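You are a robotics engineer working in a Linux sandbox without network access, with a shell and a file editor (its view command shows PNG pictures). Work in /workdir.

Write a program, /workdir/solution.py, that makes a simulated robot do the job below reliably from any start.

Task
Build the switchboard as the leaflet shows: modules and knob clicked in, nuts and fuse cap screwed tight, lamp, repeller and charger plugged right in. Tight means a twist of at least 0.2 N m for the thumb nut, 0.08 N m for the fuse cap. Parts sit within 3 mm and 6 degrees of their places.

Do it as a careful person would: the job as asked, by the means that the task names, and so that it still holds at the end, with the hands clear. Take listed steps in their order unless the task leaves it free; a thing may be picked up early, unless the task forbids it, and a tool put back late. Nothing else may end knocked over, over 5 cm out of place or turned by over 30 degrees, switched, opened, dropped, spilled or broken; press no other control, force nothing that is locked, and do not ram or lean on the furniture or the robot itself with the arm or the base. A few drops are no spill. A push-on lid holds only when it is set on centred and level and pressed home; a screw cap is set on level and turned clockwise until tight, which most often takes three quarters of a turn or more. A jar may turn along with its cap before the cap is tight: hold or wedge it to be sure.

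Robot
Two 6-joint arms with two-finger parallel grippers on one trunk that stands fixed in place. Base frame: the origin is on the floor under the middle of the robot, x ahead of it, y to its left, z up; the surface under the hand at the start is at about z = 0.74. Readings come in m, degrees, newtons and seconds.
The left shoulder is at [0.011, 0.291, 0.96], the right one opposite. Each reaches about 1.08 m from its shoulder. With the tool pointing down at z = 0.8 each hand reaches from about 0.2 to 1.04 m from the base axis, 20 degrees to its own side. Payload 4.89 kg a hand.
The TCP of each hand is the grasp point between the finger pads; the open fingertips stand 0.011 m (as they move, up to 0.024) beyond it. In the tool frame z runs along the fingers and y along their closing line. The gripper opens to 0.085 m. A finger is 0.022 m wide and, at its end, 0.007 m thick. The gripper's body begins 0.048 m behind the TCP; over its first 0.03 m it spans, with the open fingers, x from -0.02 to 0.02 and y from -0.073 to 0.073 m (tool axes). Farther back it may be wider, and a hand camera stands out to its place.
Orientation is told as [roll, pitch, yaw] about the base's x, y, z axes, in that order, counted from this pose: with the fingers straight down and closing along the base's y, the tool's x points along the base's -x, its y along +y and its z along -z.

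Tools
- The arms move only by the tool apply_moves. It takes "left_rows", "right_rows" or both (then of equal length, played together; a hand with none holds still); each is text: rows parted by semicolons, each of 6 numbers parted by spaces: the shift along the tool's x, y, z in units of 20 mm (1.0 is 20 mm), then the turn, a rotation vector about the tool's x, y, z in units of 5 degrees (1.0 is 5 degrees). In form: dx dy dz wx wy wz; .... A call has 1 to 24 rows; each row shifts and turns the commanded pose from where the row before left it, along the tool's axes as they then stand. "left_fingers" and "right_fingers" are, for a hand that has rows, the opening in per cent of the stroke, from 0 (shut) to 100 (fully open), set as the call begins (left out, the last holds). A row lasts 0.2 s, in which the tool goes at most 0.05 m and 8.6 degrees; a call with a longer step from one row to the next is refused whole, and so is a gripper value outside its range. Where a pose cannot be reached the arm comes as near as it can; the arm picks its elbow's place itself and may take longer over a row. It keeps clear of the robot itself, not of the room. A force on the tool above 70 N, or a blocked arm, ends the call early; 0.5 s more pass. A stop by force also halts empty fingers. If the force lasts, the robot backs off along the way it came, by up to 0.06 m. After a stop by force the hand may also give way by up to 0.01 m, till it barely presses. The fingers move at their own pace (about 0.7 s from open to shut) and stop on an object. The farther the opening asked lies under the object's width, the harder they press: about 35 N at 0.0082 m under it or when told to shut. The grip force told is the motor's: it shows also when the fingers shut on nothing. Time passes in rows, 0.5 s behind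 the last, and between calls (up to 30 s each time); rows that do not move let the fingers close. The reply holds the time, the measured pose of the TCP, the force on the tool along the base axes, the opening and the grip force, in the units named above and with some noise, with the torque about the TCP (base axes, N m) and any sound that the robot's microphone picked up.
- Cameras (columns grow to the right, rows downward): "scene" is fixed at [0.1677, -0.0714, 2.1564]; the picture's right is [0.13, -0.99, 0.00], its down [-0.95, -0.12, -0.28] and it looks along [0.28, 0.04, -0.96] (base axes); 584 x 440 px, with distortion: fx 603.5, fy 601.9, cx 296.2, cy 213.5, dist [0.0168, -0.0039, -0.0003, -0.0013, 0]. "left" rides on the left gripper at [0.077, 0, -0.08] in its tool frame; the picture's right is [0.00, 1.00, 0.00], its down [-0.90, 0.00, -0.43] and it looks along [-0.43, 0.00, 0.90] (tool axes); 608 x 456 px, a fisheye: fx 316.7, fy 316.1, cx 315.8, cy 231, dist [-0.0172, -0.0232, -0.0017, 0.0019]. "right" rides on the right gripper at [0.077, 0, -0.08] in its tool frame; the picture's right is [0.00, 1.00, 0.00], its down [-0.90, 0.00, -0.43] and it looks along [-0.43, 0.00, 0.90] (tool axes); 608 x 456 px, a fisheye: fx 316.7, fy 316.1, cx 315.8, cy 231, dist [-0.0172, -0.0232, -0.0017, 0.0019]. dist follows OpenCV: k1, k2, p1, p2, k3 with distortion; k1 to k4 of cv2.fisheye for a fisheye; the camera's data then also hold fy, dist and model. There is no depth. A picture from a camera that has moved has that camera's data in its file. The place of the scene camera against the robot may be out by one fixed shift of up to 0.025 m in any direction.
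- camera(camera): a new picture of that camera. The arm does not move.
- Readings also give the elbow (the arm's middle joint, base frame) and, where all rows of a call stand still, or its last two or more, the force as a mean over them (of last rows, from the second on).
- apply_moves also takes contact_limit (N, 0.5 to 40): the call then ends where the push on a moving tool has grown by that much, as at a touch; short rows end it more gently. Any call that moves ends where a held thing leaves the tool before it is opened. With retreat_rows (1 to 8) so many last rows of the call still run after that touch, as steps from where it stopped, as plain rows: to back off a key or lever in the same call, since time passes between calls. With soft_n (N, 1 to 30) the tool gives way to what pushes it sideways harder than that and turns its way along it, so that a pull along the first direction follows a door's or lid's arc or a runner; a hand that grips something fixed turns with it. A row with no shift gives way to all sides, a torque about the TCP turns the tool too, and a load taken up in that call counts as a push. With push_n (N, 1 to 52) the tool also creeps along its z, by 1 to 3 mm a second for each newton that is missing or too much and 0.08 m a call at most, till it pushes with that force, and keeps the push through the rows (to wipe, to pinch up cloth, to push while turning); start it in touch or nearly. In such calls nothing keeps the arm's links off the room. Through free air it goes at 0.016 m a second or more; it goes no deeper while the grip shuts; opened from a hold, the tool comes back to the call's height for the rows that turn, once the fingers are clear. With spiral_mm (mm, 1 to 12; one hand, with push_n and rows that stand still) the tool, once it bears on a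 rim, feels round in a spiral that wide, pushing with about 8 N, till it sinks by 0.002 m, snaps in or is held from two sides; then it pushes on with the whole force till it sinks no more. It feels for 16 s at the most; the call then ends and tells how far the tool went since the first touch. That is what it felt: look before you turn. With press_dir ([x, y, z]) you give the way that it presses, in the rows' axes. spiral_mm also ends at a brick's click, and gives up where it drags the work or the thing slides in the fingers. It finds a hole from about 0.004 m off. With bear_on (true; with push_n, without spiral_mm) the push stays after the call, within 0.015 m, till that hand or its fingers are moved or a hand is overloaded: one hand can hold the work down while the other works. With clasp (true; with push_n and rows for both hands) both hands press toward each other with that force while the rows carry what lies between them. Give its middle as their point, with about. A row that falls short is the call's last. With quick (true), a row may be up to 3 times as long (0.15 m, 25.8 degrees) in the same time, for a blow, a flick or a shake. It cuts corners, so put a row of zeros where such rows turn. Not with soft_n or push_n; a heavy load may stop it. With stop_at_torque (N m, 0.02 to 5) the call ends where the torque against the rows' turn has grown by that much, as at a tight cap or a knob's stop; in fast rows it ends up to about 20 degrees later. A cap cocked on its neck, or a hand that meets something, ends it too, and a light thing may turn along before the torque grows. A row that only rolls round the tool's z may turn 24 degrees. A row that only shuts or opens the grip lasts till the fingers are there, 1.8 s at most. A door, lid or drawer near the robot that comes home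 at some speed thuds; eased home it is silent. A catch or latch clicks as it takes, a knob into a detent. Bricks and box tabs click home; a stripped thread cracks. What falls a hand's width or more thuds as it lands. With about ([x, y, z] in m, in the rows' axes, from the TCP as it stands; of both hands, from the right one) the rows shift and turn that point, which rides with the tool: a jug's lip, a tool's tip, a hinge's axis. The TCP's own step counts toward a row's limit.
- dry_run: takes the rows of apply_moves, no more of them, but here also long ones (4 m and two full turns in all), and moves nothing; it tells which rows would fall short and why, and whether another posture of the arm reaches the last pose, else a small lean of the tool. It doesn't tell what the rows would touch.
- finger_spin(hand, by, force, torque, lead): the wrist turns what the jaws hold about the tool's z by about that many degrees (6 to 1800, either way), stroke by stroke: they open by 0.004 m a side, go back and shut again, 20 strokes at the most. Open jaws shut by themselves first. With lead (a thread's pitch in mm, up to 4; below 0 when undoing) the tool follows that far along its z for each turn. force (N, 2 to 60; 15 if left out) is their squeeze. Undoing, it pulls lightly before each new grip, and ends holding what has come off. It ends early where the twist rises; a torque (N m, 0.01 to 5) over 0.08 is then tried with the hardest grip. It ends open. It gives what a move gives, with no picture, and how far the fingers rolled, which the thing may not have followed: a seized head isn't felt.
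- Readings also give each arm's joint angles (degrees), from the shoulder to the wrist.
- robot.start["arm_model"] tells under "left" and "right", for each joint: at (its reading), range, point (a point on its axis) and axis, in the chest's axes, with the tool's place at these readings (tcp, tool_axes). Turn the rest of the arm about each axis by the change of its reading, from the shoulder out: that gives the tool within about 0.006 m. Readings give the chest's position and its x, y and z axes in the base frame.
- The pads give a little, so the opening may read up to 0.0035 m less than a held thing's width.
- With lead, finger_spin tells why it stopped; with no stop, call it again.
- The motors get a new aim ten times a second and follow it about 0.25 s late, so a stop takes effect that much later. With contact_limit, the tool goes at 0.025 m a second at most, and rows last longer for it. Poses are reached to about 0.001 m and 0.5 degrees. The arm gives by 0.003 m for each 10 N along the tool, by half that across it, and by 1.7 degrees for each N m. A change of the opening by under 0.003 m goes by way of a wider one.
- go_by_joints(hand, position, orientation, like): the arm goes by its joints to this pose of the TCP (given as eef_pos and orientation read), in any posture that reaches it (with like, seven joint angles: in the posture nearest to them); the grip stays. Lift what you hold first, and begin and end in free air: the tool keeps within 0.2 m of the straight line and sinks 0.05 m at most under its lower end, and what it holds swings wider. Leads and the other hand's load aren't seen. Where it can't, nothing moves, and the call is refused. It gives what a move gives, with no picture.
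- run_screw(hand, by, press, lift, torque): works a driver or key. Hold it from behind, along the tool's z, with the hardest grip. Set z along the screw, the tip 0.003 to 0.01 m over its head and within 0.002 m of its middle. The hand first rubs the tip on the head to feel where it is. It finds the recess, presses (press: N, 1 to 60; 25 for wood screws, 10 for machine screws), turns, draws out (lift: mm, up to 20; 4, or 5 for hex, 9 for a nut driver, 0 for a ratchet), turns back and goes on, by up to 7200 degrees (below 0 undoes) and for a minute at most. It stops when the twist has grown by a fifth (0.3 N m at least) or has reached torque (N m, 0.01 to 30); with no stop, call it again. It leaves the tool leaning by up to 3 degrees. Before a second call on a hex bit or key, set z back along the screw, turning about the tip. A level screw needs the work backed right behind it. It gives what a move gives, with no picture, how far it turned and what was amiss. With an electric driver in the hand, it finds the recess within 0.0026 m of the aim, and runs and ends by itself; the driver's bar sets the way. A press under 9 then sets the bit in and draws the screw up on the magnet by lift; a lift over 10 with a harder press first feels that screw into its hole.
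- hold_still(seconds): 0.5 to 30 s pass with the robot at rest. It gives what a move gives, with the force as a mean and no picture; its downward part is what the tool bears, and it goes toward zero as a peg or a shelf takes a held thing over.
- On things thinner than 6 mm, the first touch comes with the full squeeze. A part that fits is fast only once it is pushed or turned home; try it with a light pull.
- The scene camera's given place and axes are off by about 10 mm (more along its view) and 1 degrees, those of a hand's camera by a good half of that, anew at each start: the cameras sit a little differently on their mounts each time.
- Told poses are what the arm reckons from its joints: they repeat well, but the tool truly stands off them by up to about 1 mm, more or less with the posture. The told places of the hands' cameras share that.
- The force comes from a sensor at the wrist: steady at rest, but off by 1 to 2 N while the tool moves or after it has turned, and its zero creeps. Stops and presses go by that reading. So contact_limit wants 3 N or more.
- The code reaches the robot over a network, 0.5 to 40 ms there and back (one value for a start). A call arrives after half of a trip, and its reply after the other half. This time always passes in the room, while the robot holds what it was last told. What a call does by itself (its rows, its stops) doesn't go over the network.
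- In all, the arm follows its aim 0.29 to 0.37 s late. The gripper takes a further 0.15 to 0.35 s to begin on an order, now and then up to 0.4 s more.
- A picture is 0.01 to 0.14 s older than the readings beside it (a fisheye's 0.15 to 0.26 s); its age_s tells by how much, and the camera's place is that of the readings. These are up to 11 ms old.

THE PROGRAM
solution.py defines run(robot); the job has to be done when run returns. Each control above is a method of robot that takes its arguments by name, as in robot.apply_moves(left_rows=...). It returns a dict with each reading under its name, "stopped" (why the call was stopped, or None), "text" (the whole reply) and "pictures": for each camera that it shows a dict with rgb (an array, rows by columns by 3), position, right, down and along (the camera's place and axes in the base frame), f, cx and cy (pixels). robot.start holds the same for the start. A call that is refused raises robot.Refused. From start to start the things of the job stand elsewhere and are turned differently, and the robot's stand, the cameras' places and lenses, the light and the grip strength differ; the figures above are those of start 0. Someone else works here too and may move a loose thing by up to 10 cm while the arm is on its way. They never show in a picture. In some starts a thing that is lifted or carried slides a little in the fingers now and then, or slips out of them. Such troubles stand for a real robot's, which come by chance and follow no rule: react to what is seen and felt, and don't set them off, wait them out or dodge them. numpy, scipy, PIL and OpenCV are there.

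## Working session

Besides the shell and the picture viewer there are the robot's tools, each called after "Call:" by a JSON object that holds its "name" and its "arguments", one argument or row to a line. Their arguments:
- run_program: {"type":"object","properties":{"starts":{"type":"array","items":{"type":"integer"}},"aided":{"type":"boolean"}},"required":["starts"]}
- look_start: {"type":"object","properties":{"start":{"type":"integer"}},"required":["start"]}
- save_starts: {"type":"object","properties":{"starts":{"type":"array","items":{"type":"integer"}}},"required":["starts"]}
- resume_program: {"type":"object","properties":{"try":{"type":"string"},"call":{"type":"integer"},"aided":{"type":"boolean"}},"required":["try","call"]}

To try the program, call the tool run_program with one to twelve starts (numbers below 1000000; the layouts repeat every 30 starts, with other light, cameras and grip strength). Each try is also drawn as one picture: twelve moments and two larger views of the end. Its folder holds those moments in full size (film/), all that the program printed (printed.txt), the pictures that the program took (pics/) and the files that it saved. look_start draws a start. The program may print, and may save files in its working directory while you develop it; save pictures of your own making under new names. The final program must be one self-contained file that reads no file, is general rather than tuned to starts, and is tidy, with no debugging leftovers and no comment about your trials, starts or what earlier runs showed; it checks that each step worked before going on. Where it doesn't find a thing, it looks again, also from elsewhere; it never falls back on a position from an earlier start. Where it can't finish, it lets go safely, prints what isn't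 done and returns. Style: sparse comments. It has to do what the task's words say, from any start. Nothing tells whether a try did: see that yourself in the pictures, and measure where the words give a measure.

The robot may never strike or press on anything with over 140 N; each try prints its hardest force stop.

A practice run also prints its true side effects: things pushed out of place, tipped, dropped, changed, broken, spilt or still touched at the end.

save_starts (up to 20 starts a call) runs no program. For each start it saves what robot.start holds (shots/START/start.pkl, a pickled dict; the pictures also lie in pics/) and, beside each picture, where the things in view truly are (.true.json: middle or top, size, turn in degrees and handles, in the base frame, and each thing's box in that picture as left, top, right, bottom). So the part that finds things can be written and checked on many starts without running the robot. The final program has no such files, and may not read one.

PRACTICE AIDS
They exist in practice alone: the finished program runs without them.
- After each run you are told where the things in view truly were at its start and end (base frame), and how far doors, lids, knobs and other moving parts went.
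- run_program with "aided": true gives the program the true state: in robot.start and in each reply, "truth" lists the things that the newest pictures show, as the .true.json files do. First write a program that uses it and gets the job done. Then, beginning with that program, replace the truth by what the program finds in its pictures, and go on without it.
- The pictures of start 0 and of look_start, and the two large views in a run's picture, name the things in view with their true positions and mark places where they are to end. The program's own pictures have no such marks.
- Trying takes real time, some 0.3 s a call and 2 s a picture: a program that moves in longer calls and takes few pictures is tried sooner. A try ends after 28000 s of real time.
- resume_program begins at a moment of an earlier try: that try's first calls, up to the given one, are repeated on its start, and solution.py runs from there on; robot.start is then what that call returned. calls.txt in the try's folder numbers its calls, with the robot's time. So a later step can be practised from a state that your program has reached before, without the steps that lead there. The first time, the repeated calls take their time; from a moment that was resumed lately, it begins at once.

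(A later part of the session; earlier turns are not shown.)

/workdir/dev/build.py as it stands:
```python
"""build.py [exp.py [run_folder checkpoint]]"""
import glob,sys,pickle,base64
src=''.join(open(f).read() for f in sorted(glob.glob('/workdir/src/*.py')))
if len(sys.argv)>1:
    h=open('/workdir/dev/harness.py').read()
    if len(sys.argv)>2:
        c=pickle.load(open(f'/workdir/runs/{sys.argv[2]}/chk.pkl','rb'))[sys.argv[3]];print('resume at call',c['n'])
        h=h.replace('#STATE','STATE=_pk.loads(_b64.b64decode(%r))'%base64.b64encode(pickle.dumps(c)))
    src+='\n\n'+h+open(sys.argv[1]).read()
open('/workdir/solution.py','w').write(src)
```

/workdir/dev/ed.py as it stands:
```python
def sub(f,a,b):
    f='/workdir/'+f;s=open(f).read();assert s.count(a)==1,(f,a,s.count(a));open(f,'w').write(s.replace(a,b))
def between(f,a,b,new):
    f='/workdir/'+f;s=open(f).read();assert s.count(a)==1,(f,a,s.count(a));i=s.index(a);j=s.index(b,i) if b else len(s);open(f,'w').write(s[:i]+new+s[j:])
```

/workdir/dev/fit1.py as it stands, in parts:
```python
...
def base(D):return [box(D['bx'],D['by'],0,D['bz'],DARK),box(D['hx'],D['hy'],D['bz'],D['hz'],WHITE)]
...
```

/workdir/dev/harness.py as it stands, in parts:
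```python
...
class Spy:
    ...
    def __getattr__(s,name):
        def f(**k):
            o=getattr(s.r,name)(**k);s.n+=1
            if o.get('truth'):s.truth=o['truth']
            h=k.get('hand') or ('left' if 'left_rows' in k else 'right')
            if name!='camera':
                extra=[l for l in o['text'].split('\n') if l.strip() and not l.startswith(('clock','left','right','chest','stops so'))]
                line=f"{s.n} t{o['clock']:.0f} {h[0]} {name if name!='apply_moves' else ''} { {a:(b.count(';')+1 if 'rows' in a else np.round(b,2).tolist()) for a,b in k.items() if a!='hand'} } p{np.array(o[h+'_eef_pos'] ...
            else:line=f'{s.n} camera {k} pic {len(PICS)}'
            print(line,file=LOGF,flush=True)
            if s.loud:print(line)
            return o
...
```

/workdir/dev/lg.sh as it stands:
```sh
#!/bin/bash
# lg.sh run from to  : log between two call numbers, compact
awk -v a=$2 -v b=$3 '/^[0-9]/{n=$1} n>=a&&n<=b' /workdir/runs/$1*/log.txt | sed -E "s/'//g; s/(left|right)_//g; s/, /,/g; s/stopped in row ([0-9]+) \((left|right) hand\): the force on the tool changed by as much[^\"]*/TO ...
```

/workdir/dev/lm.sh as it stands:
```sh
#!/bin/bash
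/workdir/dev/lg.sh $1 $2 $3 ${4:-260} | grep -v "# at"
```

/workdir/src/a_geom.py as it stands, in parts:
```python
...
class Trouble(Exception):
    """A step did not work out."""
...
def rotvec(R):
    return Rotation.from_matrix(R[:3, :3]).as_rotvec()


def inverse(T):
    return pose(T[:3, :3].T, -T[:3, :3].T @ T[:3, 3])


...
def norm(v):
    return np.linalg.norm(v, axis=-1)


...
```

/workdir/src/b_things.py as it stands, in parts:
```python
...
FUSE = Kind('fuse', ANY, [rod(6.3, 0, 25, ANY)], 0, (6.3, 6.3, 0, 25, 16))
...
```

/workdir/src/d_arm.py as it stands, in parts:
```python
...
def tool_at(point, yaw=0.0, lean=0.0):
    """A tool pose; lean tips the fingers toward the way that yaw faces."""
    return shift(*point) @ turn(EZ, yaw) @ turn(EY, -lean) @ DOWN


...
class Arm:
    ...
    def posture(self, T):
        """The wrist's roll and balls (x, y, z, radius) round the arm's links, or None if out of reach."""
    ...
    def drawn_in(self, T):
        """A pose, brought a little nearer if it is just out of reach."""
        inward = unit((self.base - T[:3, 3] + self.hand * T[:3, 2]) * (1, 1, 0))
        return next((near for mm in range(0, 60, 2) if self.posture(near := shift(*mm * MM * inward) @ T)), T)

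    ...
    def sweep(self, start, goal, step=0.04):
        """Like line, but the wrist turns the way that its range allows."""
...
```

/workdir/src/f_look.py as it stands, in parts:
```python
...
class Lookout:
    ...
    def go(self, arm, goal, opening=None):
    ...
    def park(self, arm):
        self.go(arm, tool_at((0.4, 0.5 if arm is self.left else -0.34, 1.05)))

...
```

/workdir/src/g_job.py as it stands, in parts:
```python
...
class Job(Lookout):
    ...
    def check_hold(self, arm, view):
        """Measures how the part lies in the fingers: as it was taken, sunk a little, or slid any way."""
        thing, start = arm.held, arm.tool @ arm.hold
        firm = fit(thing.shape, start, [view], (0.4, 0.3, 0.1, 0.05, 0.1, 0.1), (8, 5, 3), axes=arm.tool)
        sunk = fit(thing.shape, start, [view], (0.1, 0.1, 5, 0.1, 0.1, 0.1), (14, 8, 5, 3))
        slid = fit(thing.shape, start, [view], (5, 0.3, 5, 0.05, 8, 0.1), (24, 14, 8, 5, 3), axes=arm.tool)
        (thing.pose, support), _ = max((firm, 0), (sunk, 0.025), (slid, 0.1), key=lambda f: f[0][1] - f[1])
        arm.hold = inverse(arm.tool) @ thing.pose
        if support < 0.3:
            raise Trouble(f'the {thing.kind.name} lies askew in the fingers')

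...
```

```bash
cd /workdir && dev/lm.sh 026_start16 396 411 200; sed -n 411,413p runs/026_start16/calls.txt | cut -c1-500; dev/lm.sh 026_start0 134 146 230;
```

```text
396 t1104 r {fingers: 100.0,rows: 16} p[ 446.9 -397.5 842.2] o[0.0,-4.6,-42.5] F[-0.2,0.1,-0.9] M[0.04,0.04,0.05] w84.7 g0.0 
397 pic 92
# refine study fuse cap [91,92] 0.3 -2.5 -1.5 -4.8 -0.7 0.0 s0.78 l0.88
398 t1109 r {fingers: 100.0,rows: 22} p[ 444.7 -405.6 840.7] o[0.2,10.5,179.5] F[0.0,1.3,-1.4] M[-0.1,0.17,0.07] w84.7 g0.1 
399 pic 93
400 t1115 r {fingers: 100.0,rows: 24} p[ 444.8 -405.6 842.5] o[0.0,-4.5,0.0] F[-0.2,0.3,-0.8] M[-0.02,0.02,0.0] w84.7 g0.0 
401 t1116 r {fingers: 100.0,rows: 3} p[ 444.6 -405.9 841.5] o[0.0,-4.6,-0.1] F[0.1,-0.1,-0.6] M[0.04,0.05,0.02] w84.7 g0.0 
402 pic 94
# study fuse cap 468.8 -405.4 748.5 -0.0 -84.0 -0.3
# plan None
# plan (cost 2.72 lean 60 w24.5 slack 6/3,19.4 2.7 23.2 -173.0 -60.0 180.0,610.2 -335.9 748.0 0.0 0.0 60.0)
# EVENT detour fuse cap
403 t1120 r {fingers: 42.79,rows: 8} p[ 447.6 -402.2 806.1] o[-6.7,-23.7,-0.2] F[-0.2,-0.3,-0.2] M[0.1,0.02,0.03] w36.7 g0.1 
404 pic 95
# refine grip fuse cap [95] 2.4 -0.2 1.4 0.5 -3.4 -0.1 s0.82 l0.75
# refine grip fuse cap [91,92,93,94,95,95] 2.1 -0.1 0.9 0.1 -4.6 -0.4 s0.79 l0.85
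405 t1121 r {soft_n: 30,rows: 1} p[ 447.6 -402.2 806.2] o[-6.7,-23.7,-0.3] F[-0.1,0.0,0.1] M[0.01,-0.02,0.0] w36.7 g0.2 
406 t1122 r {soft_n: 30,rows: 4} p[ 445.3 -402.7 799.1] o[-7.1,-29.3,-0.1] F[0.1,-0.4,0.2] M[0.06,0.03,0.03] w36.7 g0.1 
407 t1123 r {soft_n: 30,rows: 2} p[ 445.1 -402.6 799.1] o[-7.2,-29.9,-0.1] F[-0.2,0.4,-0.2] M[-0.05,-0.05,-0.02] w36.7 g0.1 
408 t1125 r {contact_limit: 6,rows: 2} p[ 444.8 -402.3 770.4] o[-7.1,-29.8,-0.1] F[0.2,0.0,0.0] M[-0.01,0.05,0.0] w36.7 g0.1 
409 t1126 r {fingers: 0.0,rows: 3} p[ 444.9 -402.4 770.1] o[-7.1,-29.8,-0.1] F[0.4,-0.1,-0.2] M[0.0,0.05,0.0] w22.8 g41.7 
410 t1128 r {rows: 4} p[ 445.1 -402.5 790.1] o[-7.1,-29.8,-0.1] F[0.2,-0.2,-1.3] M[-0.01,-0.06,-0.01] w22.8 g42.1 
411 t1129 r {rows: 24} p[ 445.1 -402.5 790.1] o[-7.1,-29.8,-0.1] F[0.0,-0.4,-1.0] M[0.01,-0.07,0.01] w22.8 g41.3 
411 1128.8 s apply_moves
412 1129.6 s apply_moves
413 1130.5 s apply_moves
134 t252 r {soft_n: 30,rows: 1} p[ 602.8 -198.8 829.1] o[0.0,0.0,89.7] F[0.1,-0.1,0.2] M[0.01,0.03,0.0] w58.3 g0.0 
135 t253 r {soft_n: 30,rows: 4} p[ 603.8 -198.5 820.7] o[0.0,0.0,89.7] F[0.1,-0.2,0.5] M[0.03,0.02,-0.01] w58.3 g0.0 
136 t255 r {contact_limit: 6,rows: 2} p[ 602.1 -198.2 793.5] o[0.1,-0.5,89.7] F[0.1,0.3,0.2] M[-0.05,0.01,-0.01] w58.3 g0.1 
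137 t256 r {fingers: 0.0,rows: 3} p[ 602.1 -198.1 793.7] o[0.1,-0.5,89.7] F[0.0,-0.1,0.0] M[0.02,0.0,-0.01] w45.9 g34.7 
138 t258 r {rows: 4} p[ 602.5 -198.1 822.9] o[0.1,-0.5,89.7] F[-0.3,0.1,-1.0] M[-0.02,-0.05,-0.01] w45.9 g34.9 
139 t263 r {rows: 24} p[443.6 5.2 858.8] o[0.2,-0.1,-54.7] F[-2.5,-2.6,2.2] M[0.46,-0.37,0.1] w45.9 g35.2 
140 pic 39
# fit check_hold [39] -0.8 0.0 -0.0 0.0 -0.3 0.0 s0.60
# fit check_hold [39] 0.3 0.0 0.6 -0.0 -0.3 -0.0 s0.59
# fit check_hold [39] -0.8 0.0 0.1 0.0 0.4 0.0 s0.56
# fit sight_box [39] -0.4 -0.3 -0.4 0.0 -0.0 0.1 s0.79
# fit take_aim [39] 0.1 0.2 0.0 0.0 0.0 -0.1 s0.83
141 t265 r {soft_n: 30,rows: 1} p[443.6 5.2 858.9] o[0.2,-0.1,-54.7] F[0.3,-0.1,-0.1] M[0.02,0.04,0.0] w45.9 g34.7 
142 t266 r {soft_n: 30,rows: 4} p[443.1 6.1 850.1] o[0.2,-0.1,-54.7] F[-0.5,0.0,0.2] M[0.01,-0.08,-0.01] w45.9 g35.4 
143 t268 r {contact_limit: 4,rows: 11} p[442.8 6. 842.8] o[0.1,-0.1,-54.7] F[-0.3,-0.2,-0.8] M[0.06,-0.06,0.01] w45.9 g34.4 ["TOUCH5"]
144 t280 r {push_n: 8,spiral_mm: 4,rows: 5} p[443.8 8.1 820.9] o[0.0,-0.7,-54.2] F[-0.1,0.9,0.3] M[-0.02,-0.03,-0.01] w45.9 g35.1 [went: [0.0007,0.0018,-0.0045],stopped in row 5 (right hand): it sank and bears again,or is held fro
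# insert True -0.5 2.1 -2.5 -0.1 -0.8 0.4
145 t281 r {push_n: 24,rows: 5} p[443.9 8. 820.7] o[0.0,-0.6,-54.2] F[-5.0,-4.5,23.7] M[-0.04,0.15,-0.02] w45.9 g34.1 
146 t283 r {push_n: 32,rows: 5} p[443.9 8. 820.6] o[0.0,-0.5,-54.2] F[-6.8,-6.7,33.9] M[-0.03,0.28,-0.04] w45.9 g34.4 
```

```bash
cd /workdir && PYTHONPATH=dev python - <<'E'
from ed import *
sub('dev/harness.py',"not l.startswith(('clock','left','right','chest','stops so'))","not l.startswith(('clock','left_','right_','chest','stops so'))")
sub('src/g_job.py',"        if support < 0.3:\n            raise Trouble(f'the {thing.kind.name} lies askew","        if support < 0.3 and thing.kind is not FUSE:\n            raise Trouble(f'the {thing.kind.name} lies askew")
E
cat > dev/e4.py <<'E'
def main(j):
    rng=np.random.default_rng(0);j.park(j.left);out=[]
    for arm,N in((j.right,450),(j.left,100)):
        j.go(arm,tool_at((.6,.5*arm.base[1],.95)))
        n=0
        while n<N:
            s=np.sign(arm.base[1])
            T=tool_at((rng.uniform(.25,.95),s*rng.uniform(-.25,.62),rng.uniform(.77,1.0)),rng.uniform(0,360),rng.uniform(-70,70) if s<0 else rng.uniform(-25,25))
            p=arm.posture(T)
            if not p or abs(p[0])>162:continue
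            r=norm(p[1][2,:3]-arm.base)
            if .3<r<.75 and rng.random()<.7:continue
            path=[arm.drawn_in(q) for q in arm.sweep(arm.aim,T)]
            if not all(arm.posture(q) for q in path):continue
            poses=[arm.aim]+path[::-2][::-1];steps=[inverse(a)@b for a,b in zip(poses,poses[1:])]
            rows=';'.join(' '.join(f'{v:.6f}' for v in np.r_[q[:3,3]/.02,np.degrees(rotvec(q))/5]) for q in steps)
            o=j.robot.r.dry_run(**{arm.name+'_rows':rows});out.append((arm.name,T,o['text']));n+=1
        j.park(arm)
    _pk.dump(out,open('dry.pkl','wb'));print(j.robot.start['arm_model']['right']['range'])
E
python dev/build.py dev/e4.py
```

```text
(no output)
```

Call:
{"name": "run_program", "arguments": {
  "starts": [16]
}}

```text
start 16: the program ran to its end; ended at 42 s after 555 calls; force stops 0; side effects: none; picture: runs/027_start16/film.png
truly, at the start (base frame, m): surface box middle [0.665, -0.047, 0.777], turned -84.0 degrees; module grid middle [0.44, 0.31, 0.752], turned 100.0 degrees; cover plate middle [0.785, 0.266, 0.758], turned -177.0 degrees; cartridge fuse middle [0.481, -0.564, 0.752], turned 177.0 degrees; socket module middle [0.688, -0.27, 0.764], turned -90.0 degrees; switch module middle [0.601, -0.235, 0.766], turned 111.0 degrees; switch module middle [0.575, -0.302, 0.766], turned -86.0 degrees; socket module middle [0.688, -0.345, 0.764], turned -90.0 degrees; fuse module middle [0.603, -0.343, 0.77], turned -90.0 degrees; pilot module middle [0.603, -0.387, 0.765], turned -90.0 degrees; dimmer module middle [0.603, -0.431, 0.771], turned -90.0 degrees; switch module middle [0.533, -0.557, 0.758], turned 132.0 degrees; socket module middle [0.688, -0.42, 0.764], turned -90.0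 degrees; thumb nut middle [0.41, -0.26, 0.747], turned -114.0 degrees; thumb nut middle [0.49, -0.347, 0.755], turned -97.0 degrees; fuse cap middle [0.456, -0.406, 0.751], turned -91.0 degrees
truly, at the end (base frame, m): surface box middle [0.665, -0.047, 0.777], turned -84.0 degrees; module grid middle [0.44, 0.31, 0.752], turned 100.0 degrees; cover plate middle [0.785, 0.266, 0.758], turned -177.0 degrees; cartridge fuse middle [0.481, -0.564, 0.752], turned 177.0 degrees; socket module middle [0.688, -0.27, 0.764], turned -90.0 degrees; switch module middle [0.601, -0.235, 0.766], turned 111.0 degrees; switch module middle [0.575, -0.302, 0.766], turned -86.0 degrees; socket module middle [0.688, -0.345, 0.764], turned -90.0 degrees; fuse module middle [0.603, -0.343, 0.77], turned -90.0 degrees; pilot module middle [0.603, -0.387, 0.765], turned -90.0 degrees; dimmer module middle [0.603, -0.431, 0.771], turned -90.0 degrees; switch module middle [0.533, -0.557, 0.758], turned 132.0 degrees; socket module middle [0.688, -0.42, 0.764], turned -90.0 degrees; thumb nut middle [0.41, -0.26, 0.747], turned -114.0 degrees; thumb nut middle [0.49, -0.347, 0.755], turned -97.0 degrees; fuse cap middle [0.456, -0.406, 0.751], turned -91.0 degrees
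[[-170.0, 170.0], [-95.0, 112.0], [0.0, 0.0], [2.0, 164.0], [-66.0, 273.0], [-170.0, 170.0], [-175.0, 175.0]]
calls 5 pics 0 real 58 cpu 4
```

```bash
cd /workdir && ls src dev runs | head -120 && wc -l src/*.py
```

```text
dev:
ba.py
base0.py
build.py
cal.pkl
cal.py
close0.pkl
col.npy
col.py
collect.py
common.py
crops.py
d_arm_fraction.txt
dimfit.py
dims.py
dry.py
e0.py
e1.py
e2.py
e3.py
e4.py
ed.py
fit1.py
fit2.py
found.pkl
hand.pkl
hand.py
harness.py
he0.pkl
he1.pkl
he2.pkl
lg.sh
lib.py
lm.sh
mont.py
pv.py
sv.py
t1.py
t10.py
t2.py
t3.py
t4.py
t5.py
t6.py
t7.py
t8.py
t9.py
tfind.py
vis0.py

runs:
003_start0
004_start0
005_start0
006_start0
007_start0
007_start1
007_start2
007_start3
008_start10
008_start11
008_start12
008_start13
008_start14
008_start15
008_start4
008_start5
008_start6
008_start7
008_start8
008_start9
009_start16
009_start17
009_start18
009_start19
009_start20
009_start21
009_start22
009_start23
009_start24
009_start25
009_start26
009_start27
010_start28
010_start29
011_start0
012_start11
013_start11
014_start11
015_start11
016_start11
017_start11
018_start11
019_start11
020_start11
021_start11
022_start11
023_start11
023_start25
023_start6
024_start11
024_start25
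024_start3
024_start4
024_start6
025_start0
025_start12
025_start16
025_start25
025_start5
026_start0
026_start12
026_start16
026_start25
027_start16

src:
a_geom.py
b_things.py
c_vision.py
  235 src/a_geom.py
  217 src/b_things.py
  253 src/c_vision.py
  288 src/cc_find.py
  175 src/d_arm.py
  232 src/e_plan.py
  162 src/f_look.py
  224 src/g_job.py
 1786 total
```

```bash
cd /workdir && cat src/d_arm.py
```

```text
# ---------------------------------------------------------------- arms

DOWN = pose(np.diag([-1.0, 1.0, -1.0]))
LENS_AXIS = unit(np.array([-0.4304, 0, 0.9026]))
MOUNT = pose(np.array([EY, np.cross(LENS_AXIS, EY), LENS_AXIS]).T, (0.07697, 0, -0.0797))
STROKE = 85.3


def tool_at(point, yaw=0.0, lean=0.0):
    """A tool pose; lean tips the fingers toward the way that yaw faces."""
    return shift(*point) @ turn(EZ, yaw) @ turn(EY, -lean) @ DOWN


def camera_at(point, yaw, dip):
    """The tool pose that puts the camera at point, looking dip degrees below the horizon."""
    return tool_at(point, yaw, 64.5 - dip) @ shift(*-MOUNT[:3, 3])


def camera_on(target, distance, yaw, dip):
    return camera_at(target, yaw, dip) @ shift(*-distance * LENS_AXIS)


def split_lean(T):
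    """The rotation vector that leans a downward tool to T, and the yaw that remains."""
    axis = np.cross(-EZ, T[:3, 2])
    lean = unit(axis) * np.radians(angle(-EZ, T[:3, 2]))
    return lean, heading(rotation(-lean) @ -T[:3, 0])


class Arm:
    def __init__(self, robot, name):
        self.robot, self.name = robot, name
        model = robot.start['arm_model'][name]
        points = np.array(model['point']) + robot.start['chest position']
        side = np.array(model['axis'][1])
        flat = points - np.outer((points - points[0]) @ side, side)
        self.base = points[0]
        self.offsets = (points[[3, 4, 6]] - points[0]) @ side
        self.upper, self.fore = norm(flat[3] - flat[1]), norm(flat[4] - flat[3])
        self.wrist = abs((points[6] - points[5]) @ model['axis'][5])
        self.hand = abs((np.array(model['tcp']) - model['point'][5]) @ model['axis'][6])
        self.mount = MOUNT.copy()
        self.bias = np.zeros(3), np.eye(3)
        self.white = np.full(3, 120.0)
        self.held = self.hold = self.taken_from = self.lost = None
        self.clicked = False
        self.read(robot.start)
        self.note_bias(robot.start['pictures'][name])
        self.aim = self.tool.copy()

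    def read(self, reply):
        self.reply = reply
        angles = Rotation.from_euler('xyz', reply[self.name + '_orientation'], degrees=True)
        self.told = pose(angles.as_matrix(), reply[self.name + '_eef_pos']) @ DOWN
        self.tool = pose(self.bias[1] @ self.told[:3, :3], self.told[:3, 3] + self.bias[0])
        self.width = reply[self.name + '_grip_width'] / MM
        self.roll = reply[self.name + '_joint angles'][6]
        self.clicked |= bool(re.search('heard:.*(snap|click)', reply['text']))
        return reply

    def note_bias(self, picture):
        """Refers the pose readings to the pose that comes with the pictures."""
        u, _, v = np.linalg.svd(np.array([picture['right'], picture['down'], picture['along']]).T)
        self.tool = pose(u @ v, picture['position']) @ inverse(MOUNT)
        self.bias = self.tool[:3, 3] - self.told[:3, 3], self.tool[:3, :3] @ self.told[:3, :3].T

    def look(self):
        picture = self.robot.camera(camera=self.name)['pictures'][self.name]
        self.note_bias(picture)
        return View(picture, self)

    def posture(self, T):
        """The wrist's roll and balls (x, y, z, radius) round the arm's links, or None if out of reach."""
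        z = T[:3, 2]
        wrist = T[:3, 3] - self.hand * z
        span = wrist - self.base
        if norm(span[:2]) < 0.25:
            return None
        a = np.arctan2(span[1], span[0]) - np.arcsin(self.offsets[2] / norm(span[:2]))
        ahead, side = np.array([np.cos(a), np.sin(a), 0]), np.array([-np.sin(a), np.cos(a), 0])
        axis = unit(np.cross(z, side))
        end = wrist - self.wrist * axis - self.offsets[2] * side
        reach = norm(end - self.base)
        if not 0.17 < reach < self.upper + self.fore - 0.006 or abs(z @ side) > 0.9:
            return None
        rise = np.arcsin((end - self.base)[2] / reach) + np.arccos(
            (self.upper ** 2 + reach ** 2 - self.fore ** 2) / (2 * self.upper * reach))
        elbow = self.base + self.upper * (np.cos(rise) * ahead + np.sin(rise) * EZ)
        outward = -np.sign(self.offsets[2]) * side
        balls = [(*wrist - 0.02 * z, 0.056), (*wrist - (self.wrist + 0.02) * axis, 0.056),
                 (*end + 0.012 * outward, 0.056), ((*(elbow + end) / 2, 0.045)), (*elbow, 0.062)]
        return np.degrees(np.arctan2(np.cross(axis, T[:3, 0]) @ z, -axis @ T[:3, 0])), np.array(balls)

    def drawn_in(self, T):
        """A pose, brought a little nearer if it is just out of reach."""
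        inward = unit((self.base - T[:3, 3] + self.hand * T[:3, 2]) * (1, 1, 0))
        return next((near for mm in range(0, 60, 2) if self.posture(near := shift(*mm * MM * inward) @ T)), T)

    def send(self, path, opening=None, **options):
        """Plays a list of poses, one a row. Tells whether it got through without a stop."""
        if opening is not None:
            options[self.name + '_fingers'] = float(np.clip(100 * opening / STROKE, 0, 100))
        for first in range(0, len(path), 24):
            poses = [self.aim] + path[first:first + 24]
            steps = [inverse(a) @ b for a, b in zip(poses, poses[1:])]
            rows = [np.r_[s[:3, 3] / 0.02, np.degrees(rotvec(s)) / 5] for s in steps]
            options[self.name + '_rows'] = ';'.join(' '.join(f'{v:.6f}' for v in row) for row in rows)
            stopped = self.read(self.robot.apply_moves(**options))['stopped']
            self.aim = poses[-1]
            if stopped and "row's line" in stopped:
                line = poses[-1][:3, 3] - poses[0][:3, 3]
                share = (self.tool - poses[0])[:3, 3] @ line / max(line @ line, 1e-9)
                self.aim = blend(poses[0], poses[-1], np.clip(share, 0, 1))
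                if gap(self.aim, self.tool)[0] > 2 * MM or gap(self.aim, self.tool)[1] > 1:
                    self.aim = self.tool.copy()
            elif stopped or 'the measured one' in self.reply['text']:
                self.aim = self.tool.copy()
            if self.held and self.width < 3:
                self.held, self.lost = None, self.held
                raise Trouble(f'the {self.lost.kind.name} slipped out')
            if stopped:
                return False
        return True

    @staticmethod
    def line(start, goal, step=0.04):
        distance, degrees = gap(start, goal)
        count = int(max(distance / step, degrees / 8)) + 1
        return [blend(start, goal, (i + 1) / count) for i in range(count)]

    def sweep(self, start, goal, step=0.04):
        """Like line, but the wrist turns the way that its range allows."""
        (lean_a, yaw_a), (lean_b, yaw_b) = split_lean(start), split_lean(goal)
        change = wrap(yaw_b - yaw_a)
        ends = self.posture(start), self.posture(goal)
        if ends[0] and ends[1]:
            change += 360 * round((ends[1][0] - ends[0][0] - change) / 360)
        degrees = abs(change) + np.degrees(norm(lean_b - lean_a))
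        count = int(max(gap(start, goal)[0] / step, degrees / 8.4)) + 1
        return [pose(rotation(lean_a + s * (lean_b - lean_a)), start[:3, 3] + s * (goal - start)[:3, 3])
                @ turn(EZ, yaw_a + s * change) @ DOWN for s in np.arange(1, count + 1) / count]

    def move(self, goal, step=0.02, opening=None, **options):
        return self.send(self.line(self.aim, goal, step), opening, **options)

    def rest(self):
        """A yielding call, after which the commanded pose is the measured one."""
        self.send([self.aim], soft_n=30)
        self.aim = self.tool.copy()

    def settle(self, goal):
        """Calls move the tool by whole mm and half degrees; this takes the nearest such step to goal."""
        self.rest()
        for _ in range(2):
            miss = inverse(self.tool) @ goal
            if np.abs(miss[:3, 3]).max() > 0.6 * MM or np.degrees(np.abs(rotvec(miss))).max() > 0.35:
                self.send(self.line(self.aim, goal, 0.004) + [goal], soft_n=30)
                self.aim = self.tool.copy()

    def fingers(self, opening):
        self.send([self.aim] * 3, opening)

    def lift(self, mm):
        self.aim = self.tool.copy()
        if not self.move(self.drawn_in(up(self.aim, mm)), 0.008):
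            raise Trouble(self.reply['stopped'])
        self.aim = self.tool.copy()

    def press(self, force, turn_by=0, **options):
        """Pushes straight down."""
        path = self.line(self.aim, self.aim @ turn(EZ, turn_by))
        self.send(path + path[-1:] * 4, push_n=force, press_dir=(-self.aim[2, :3]).tolist(), **options)
        self.aim = self.tool.copy()
```

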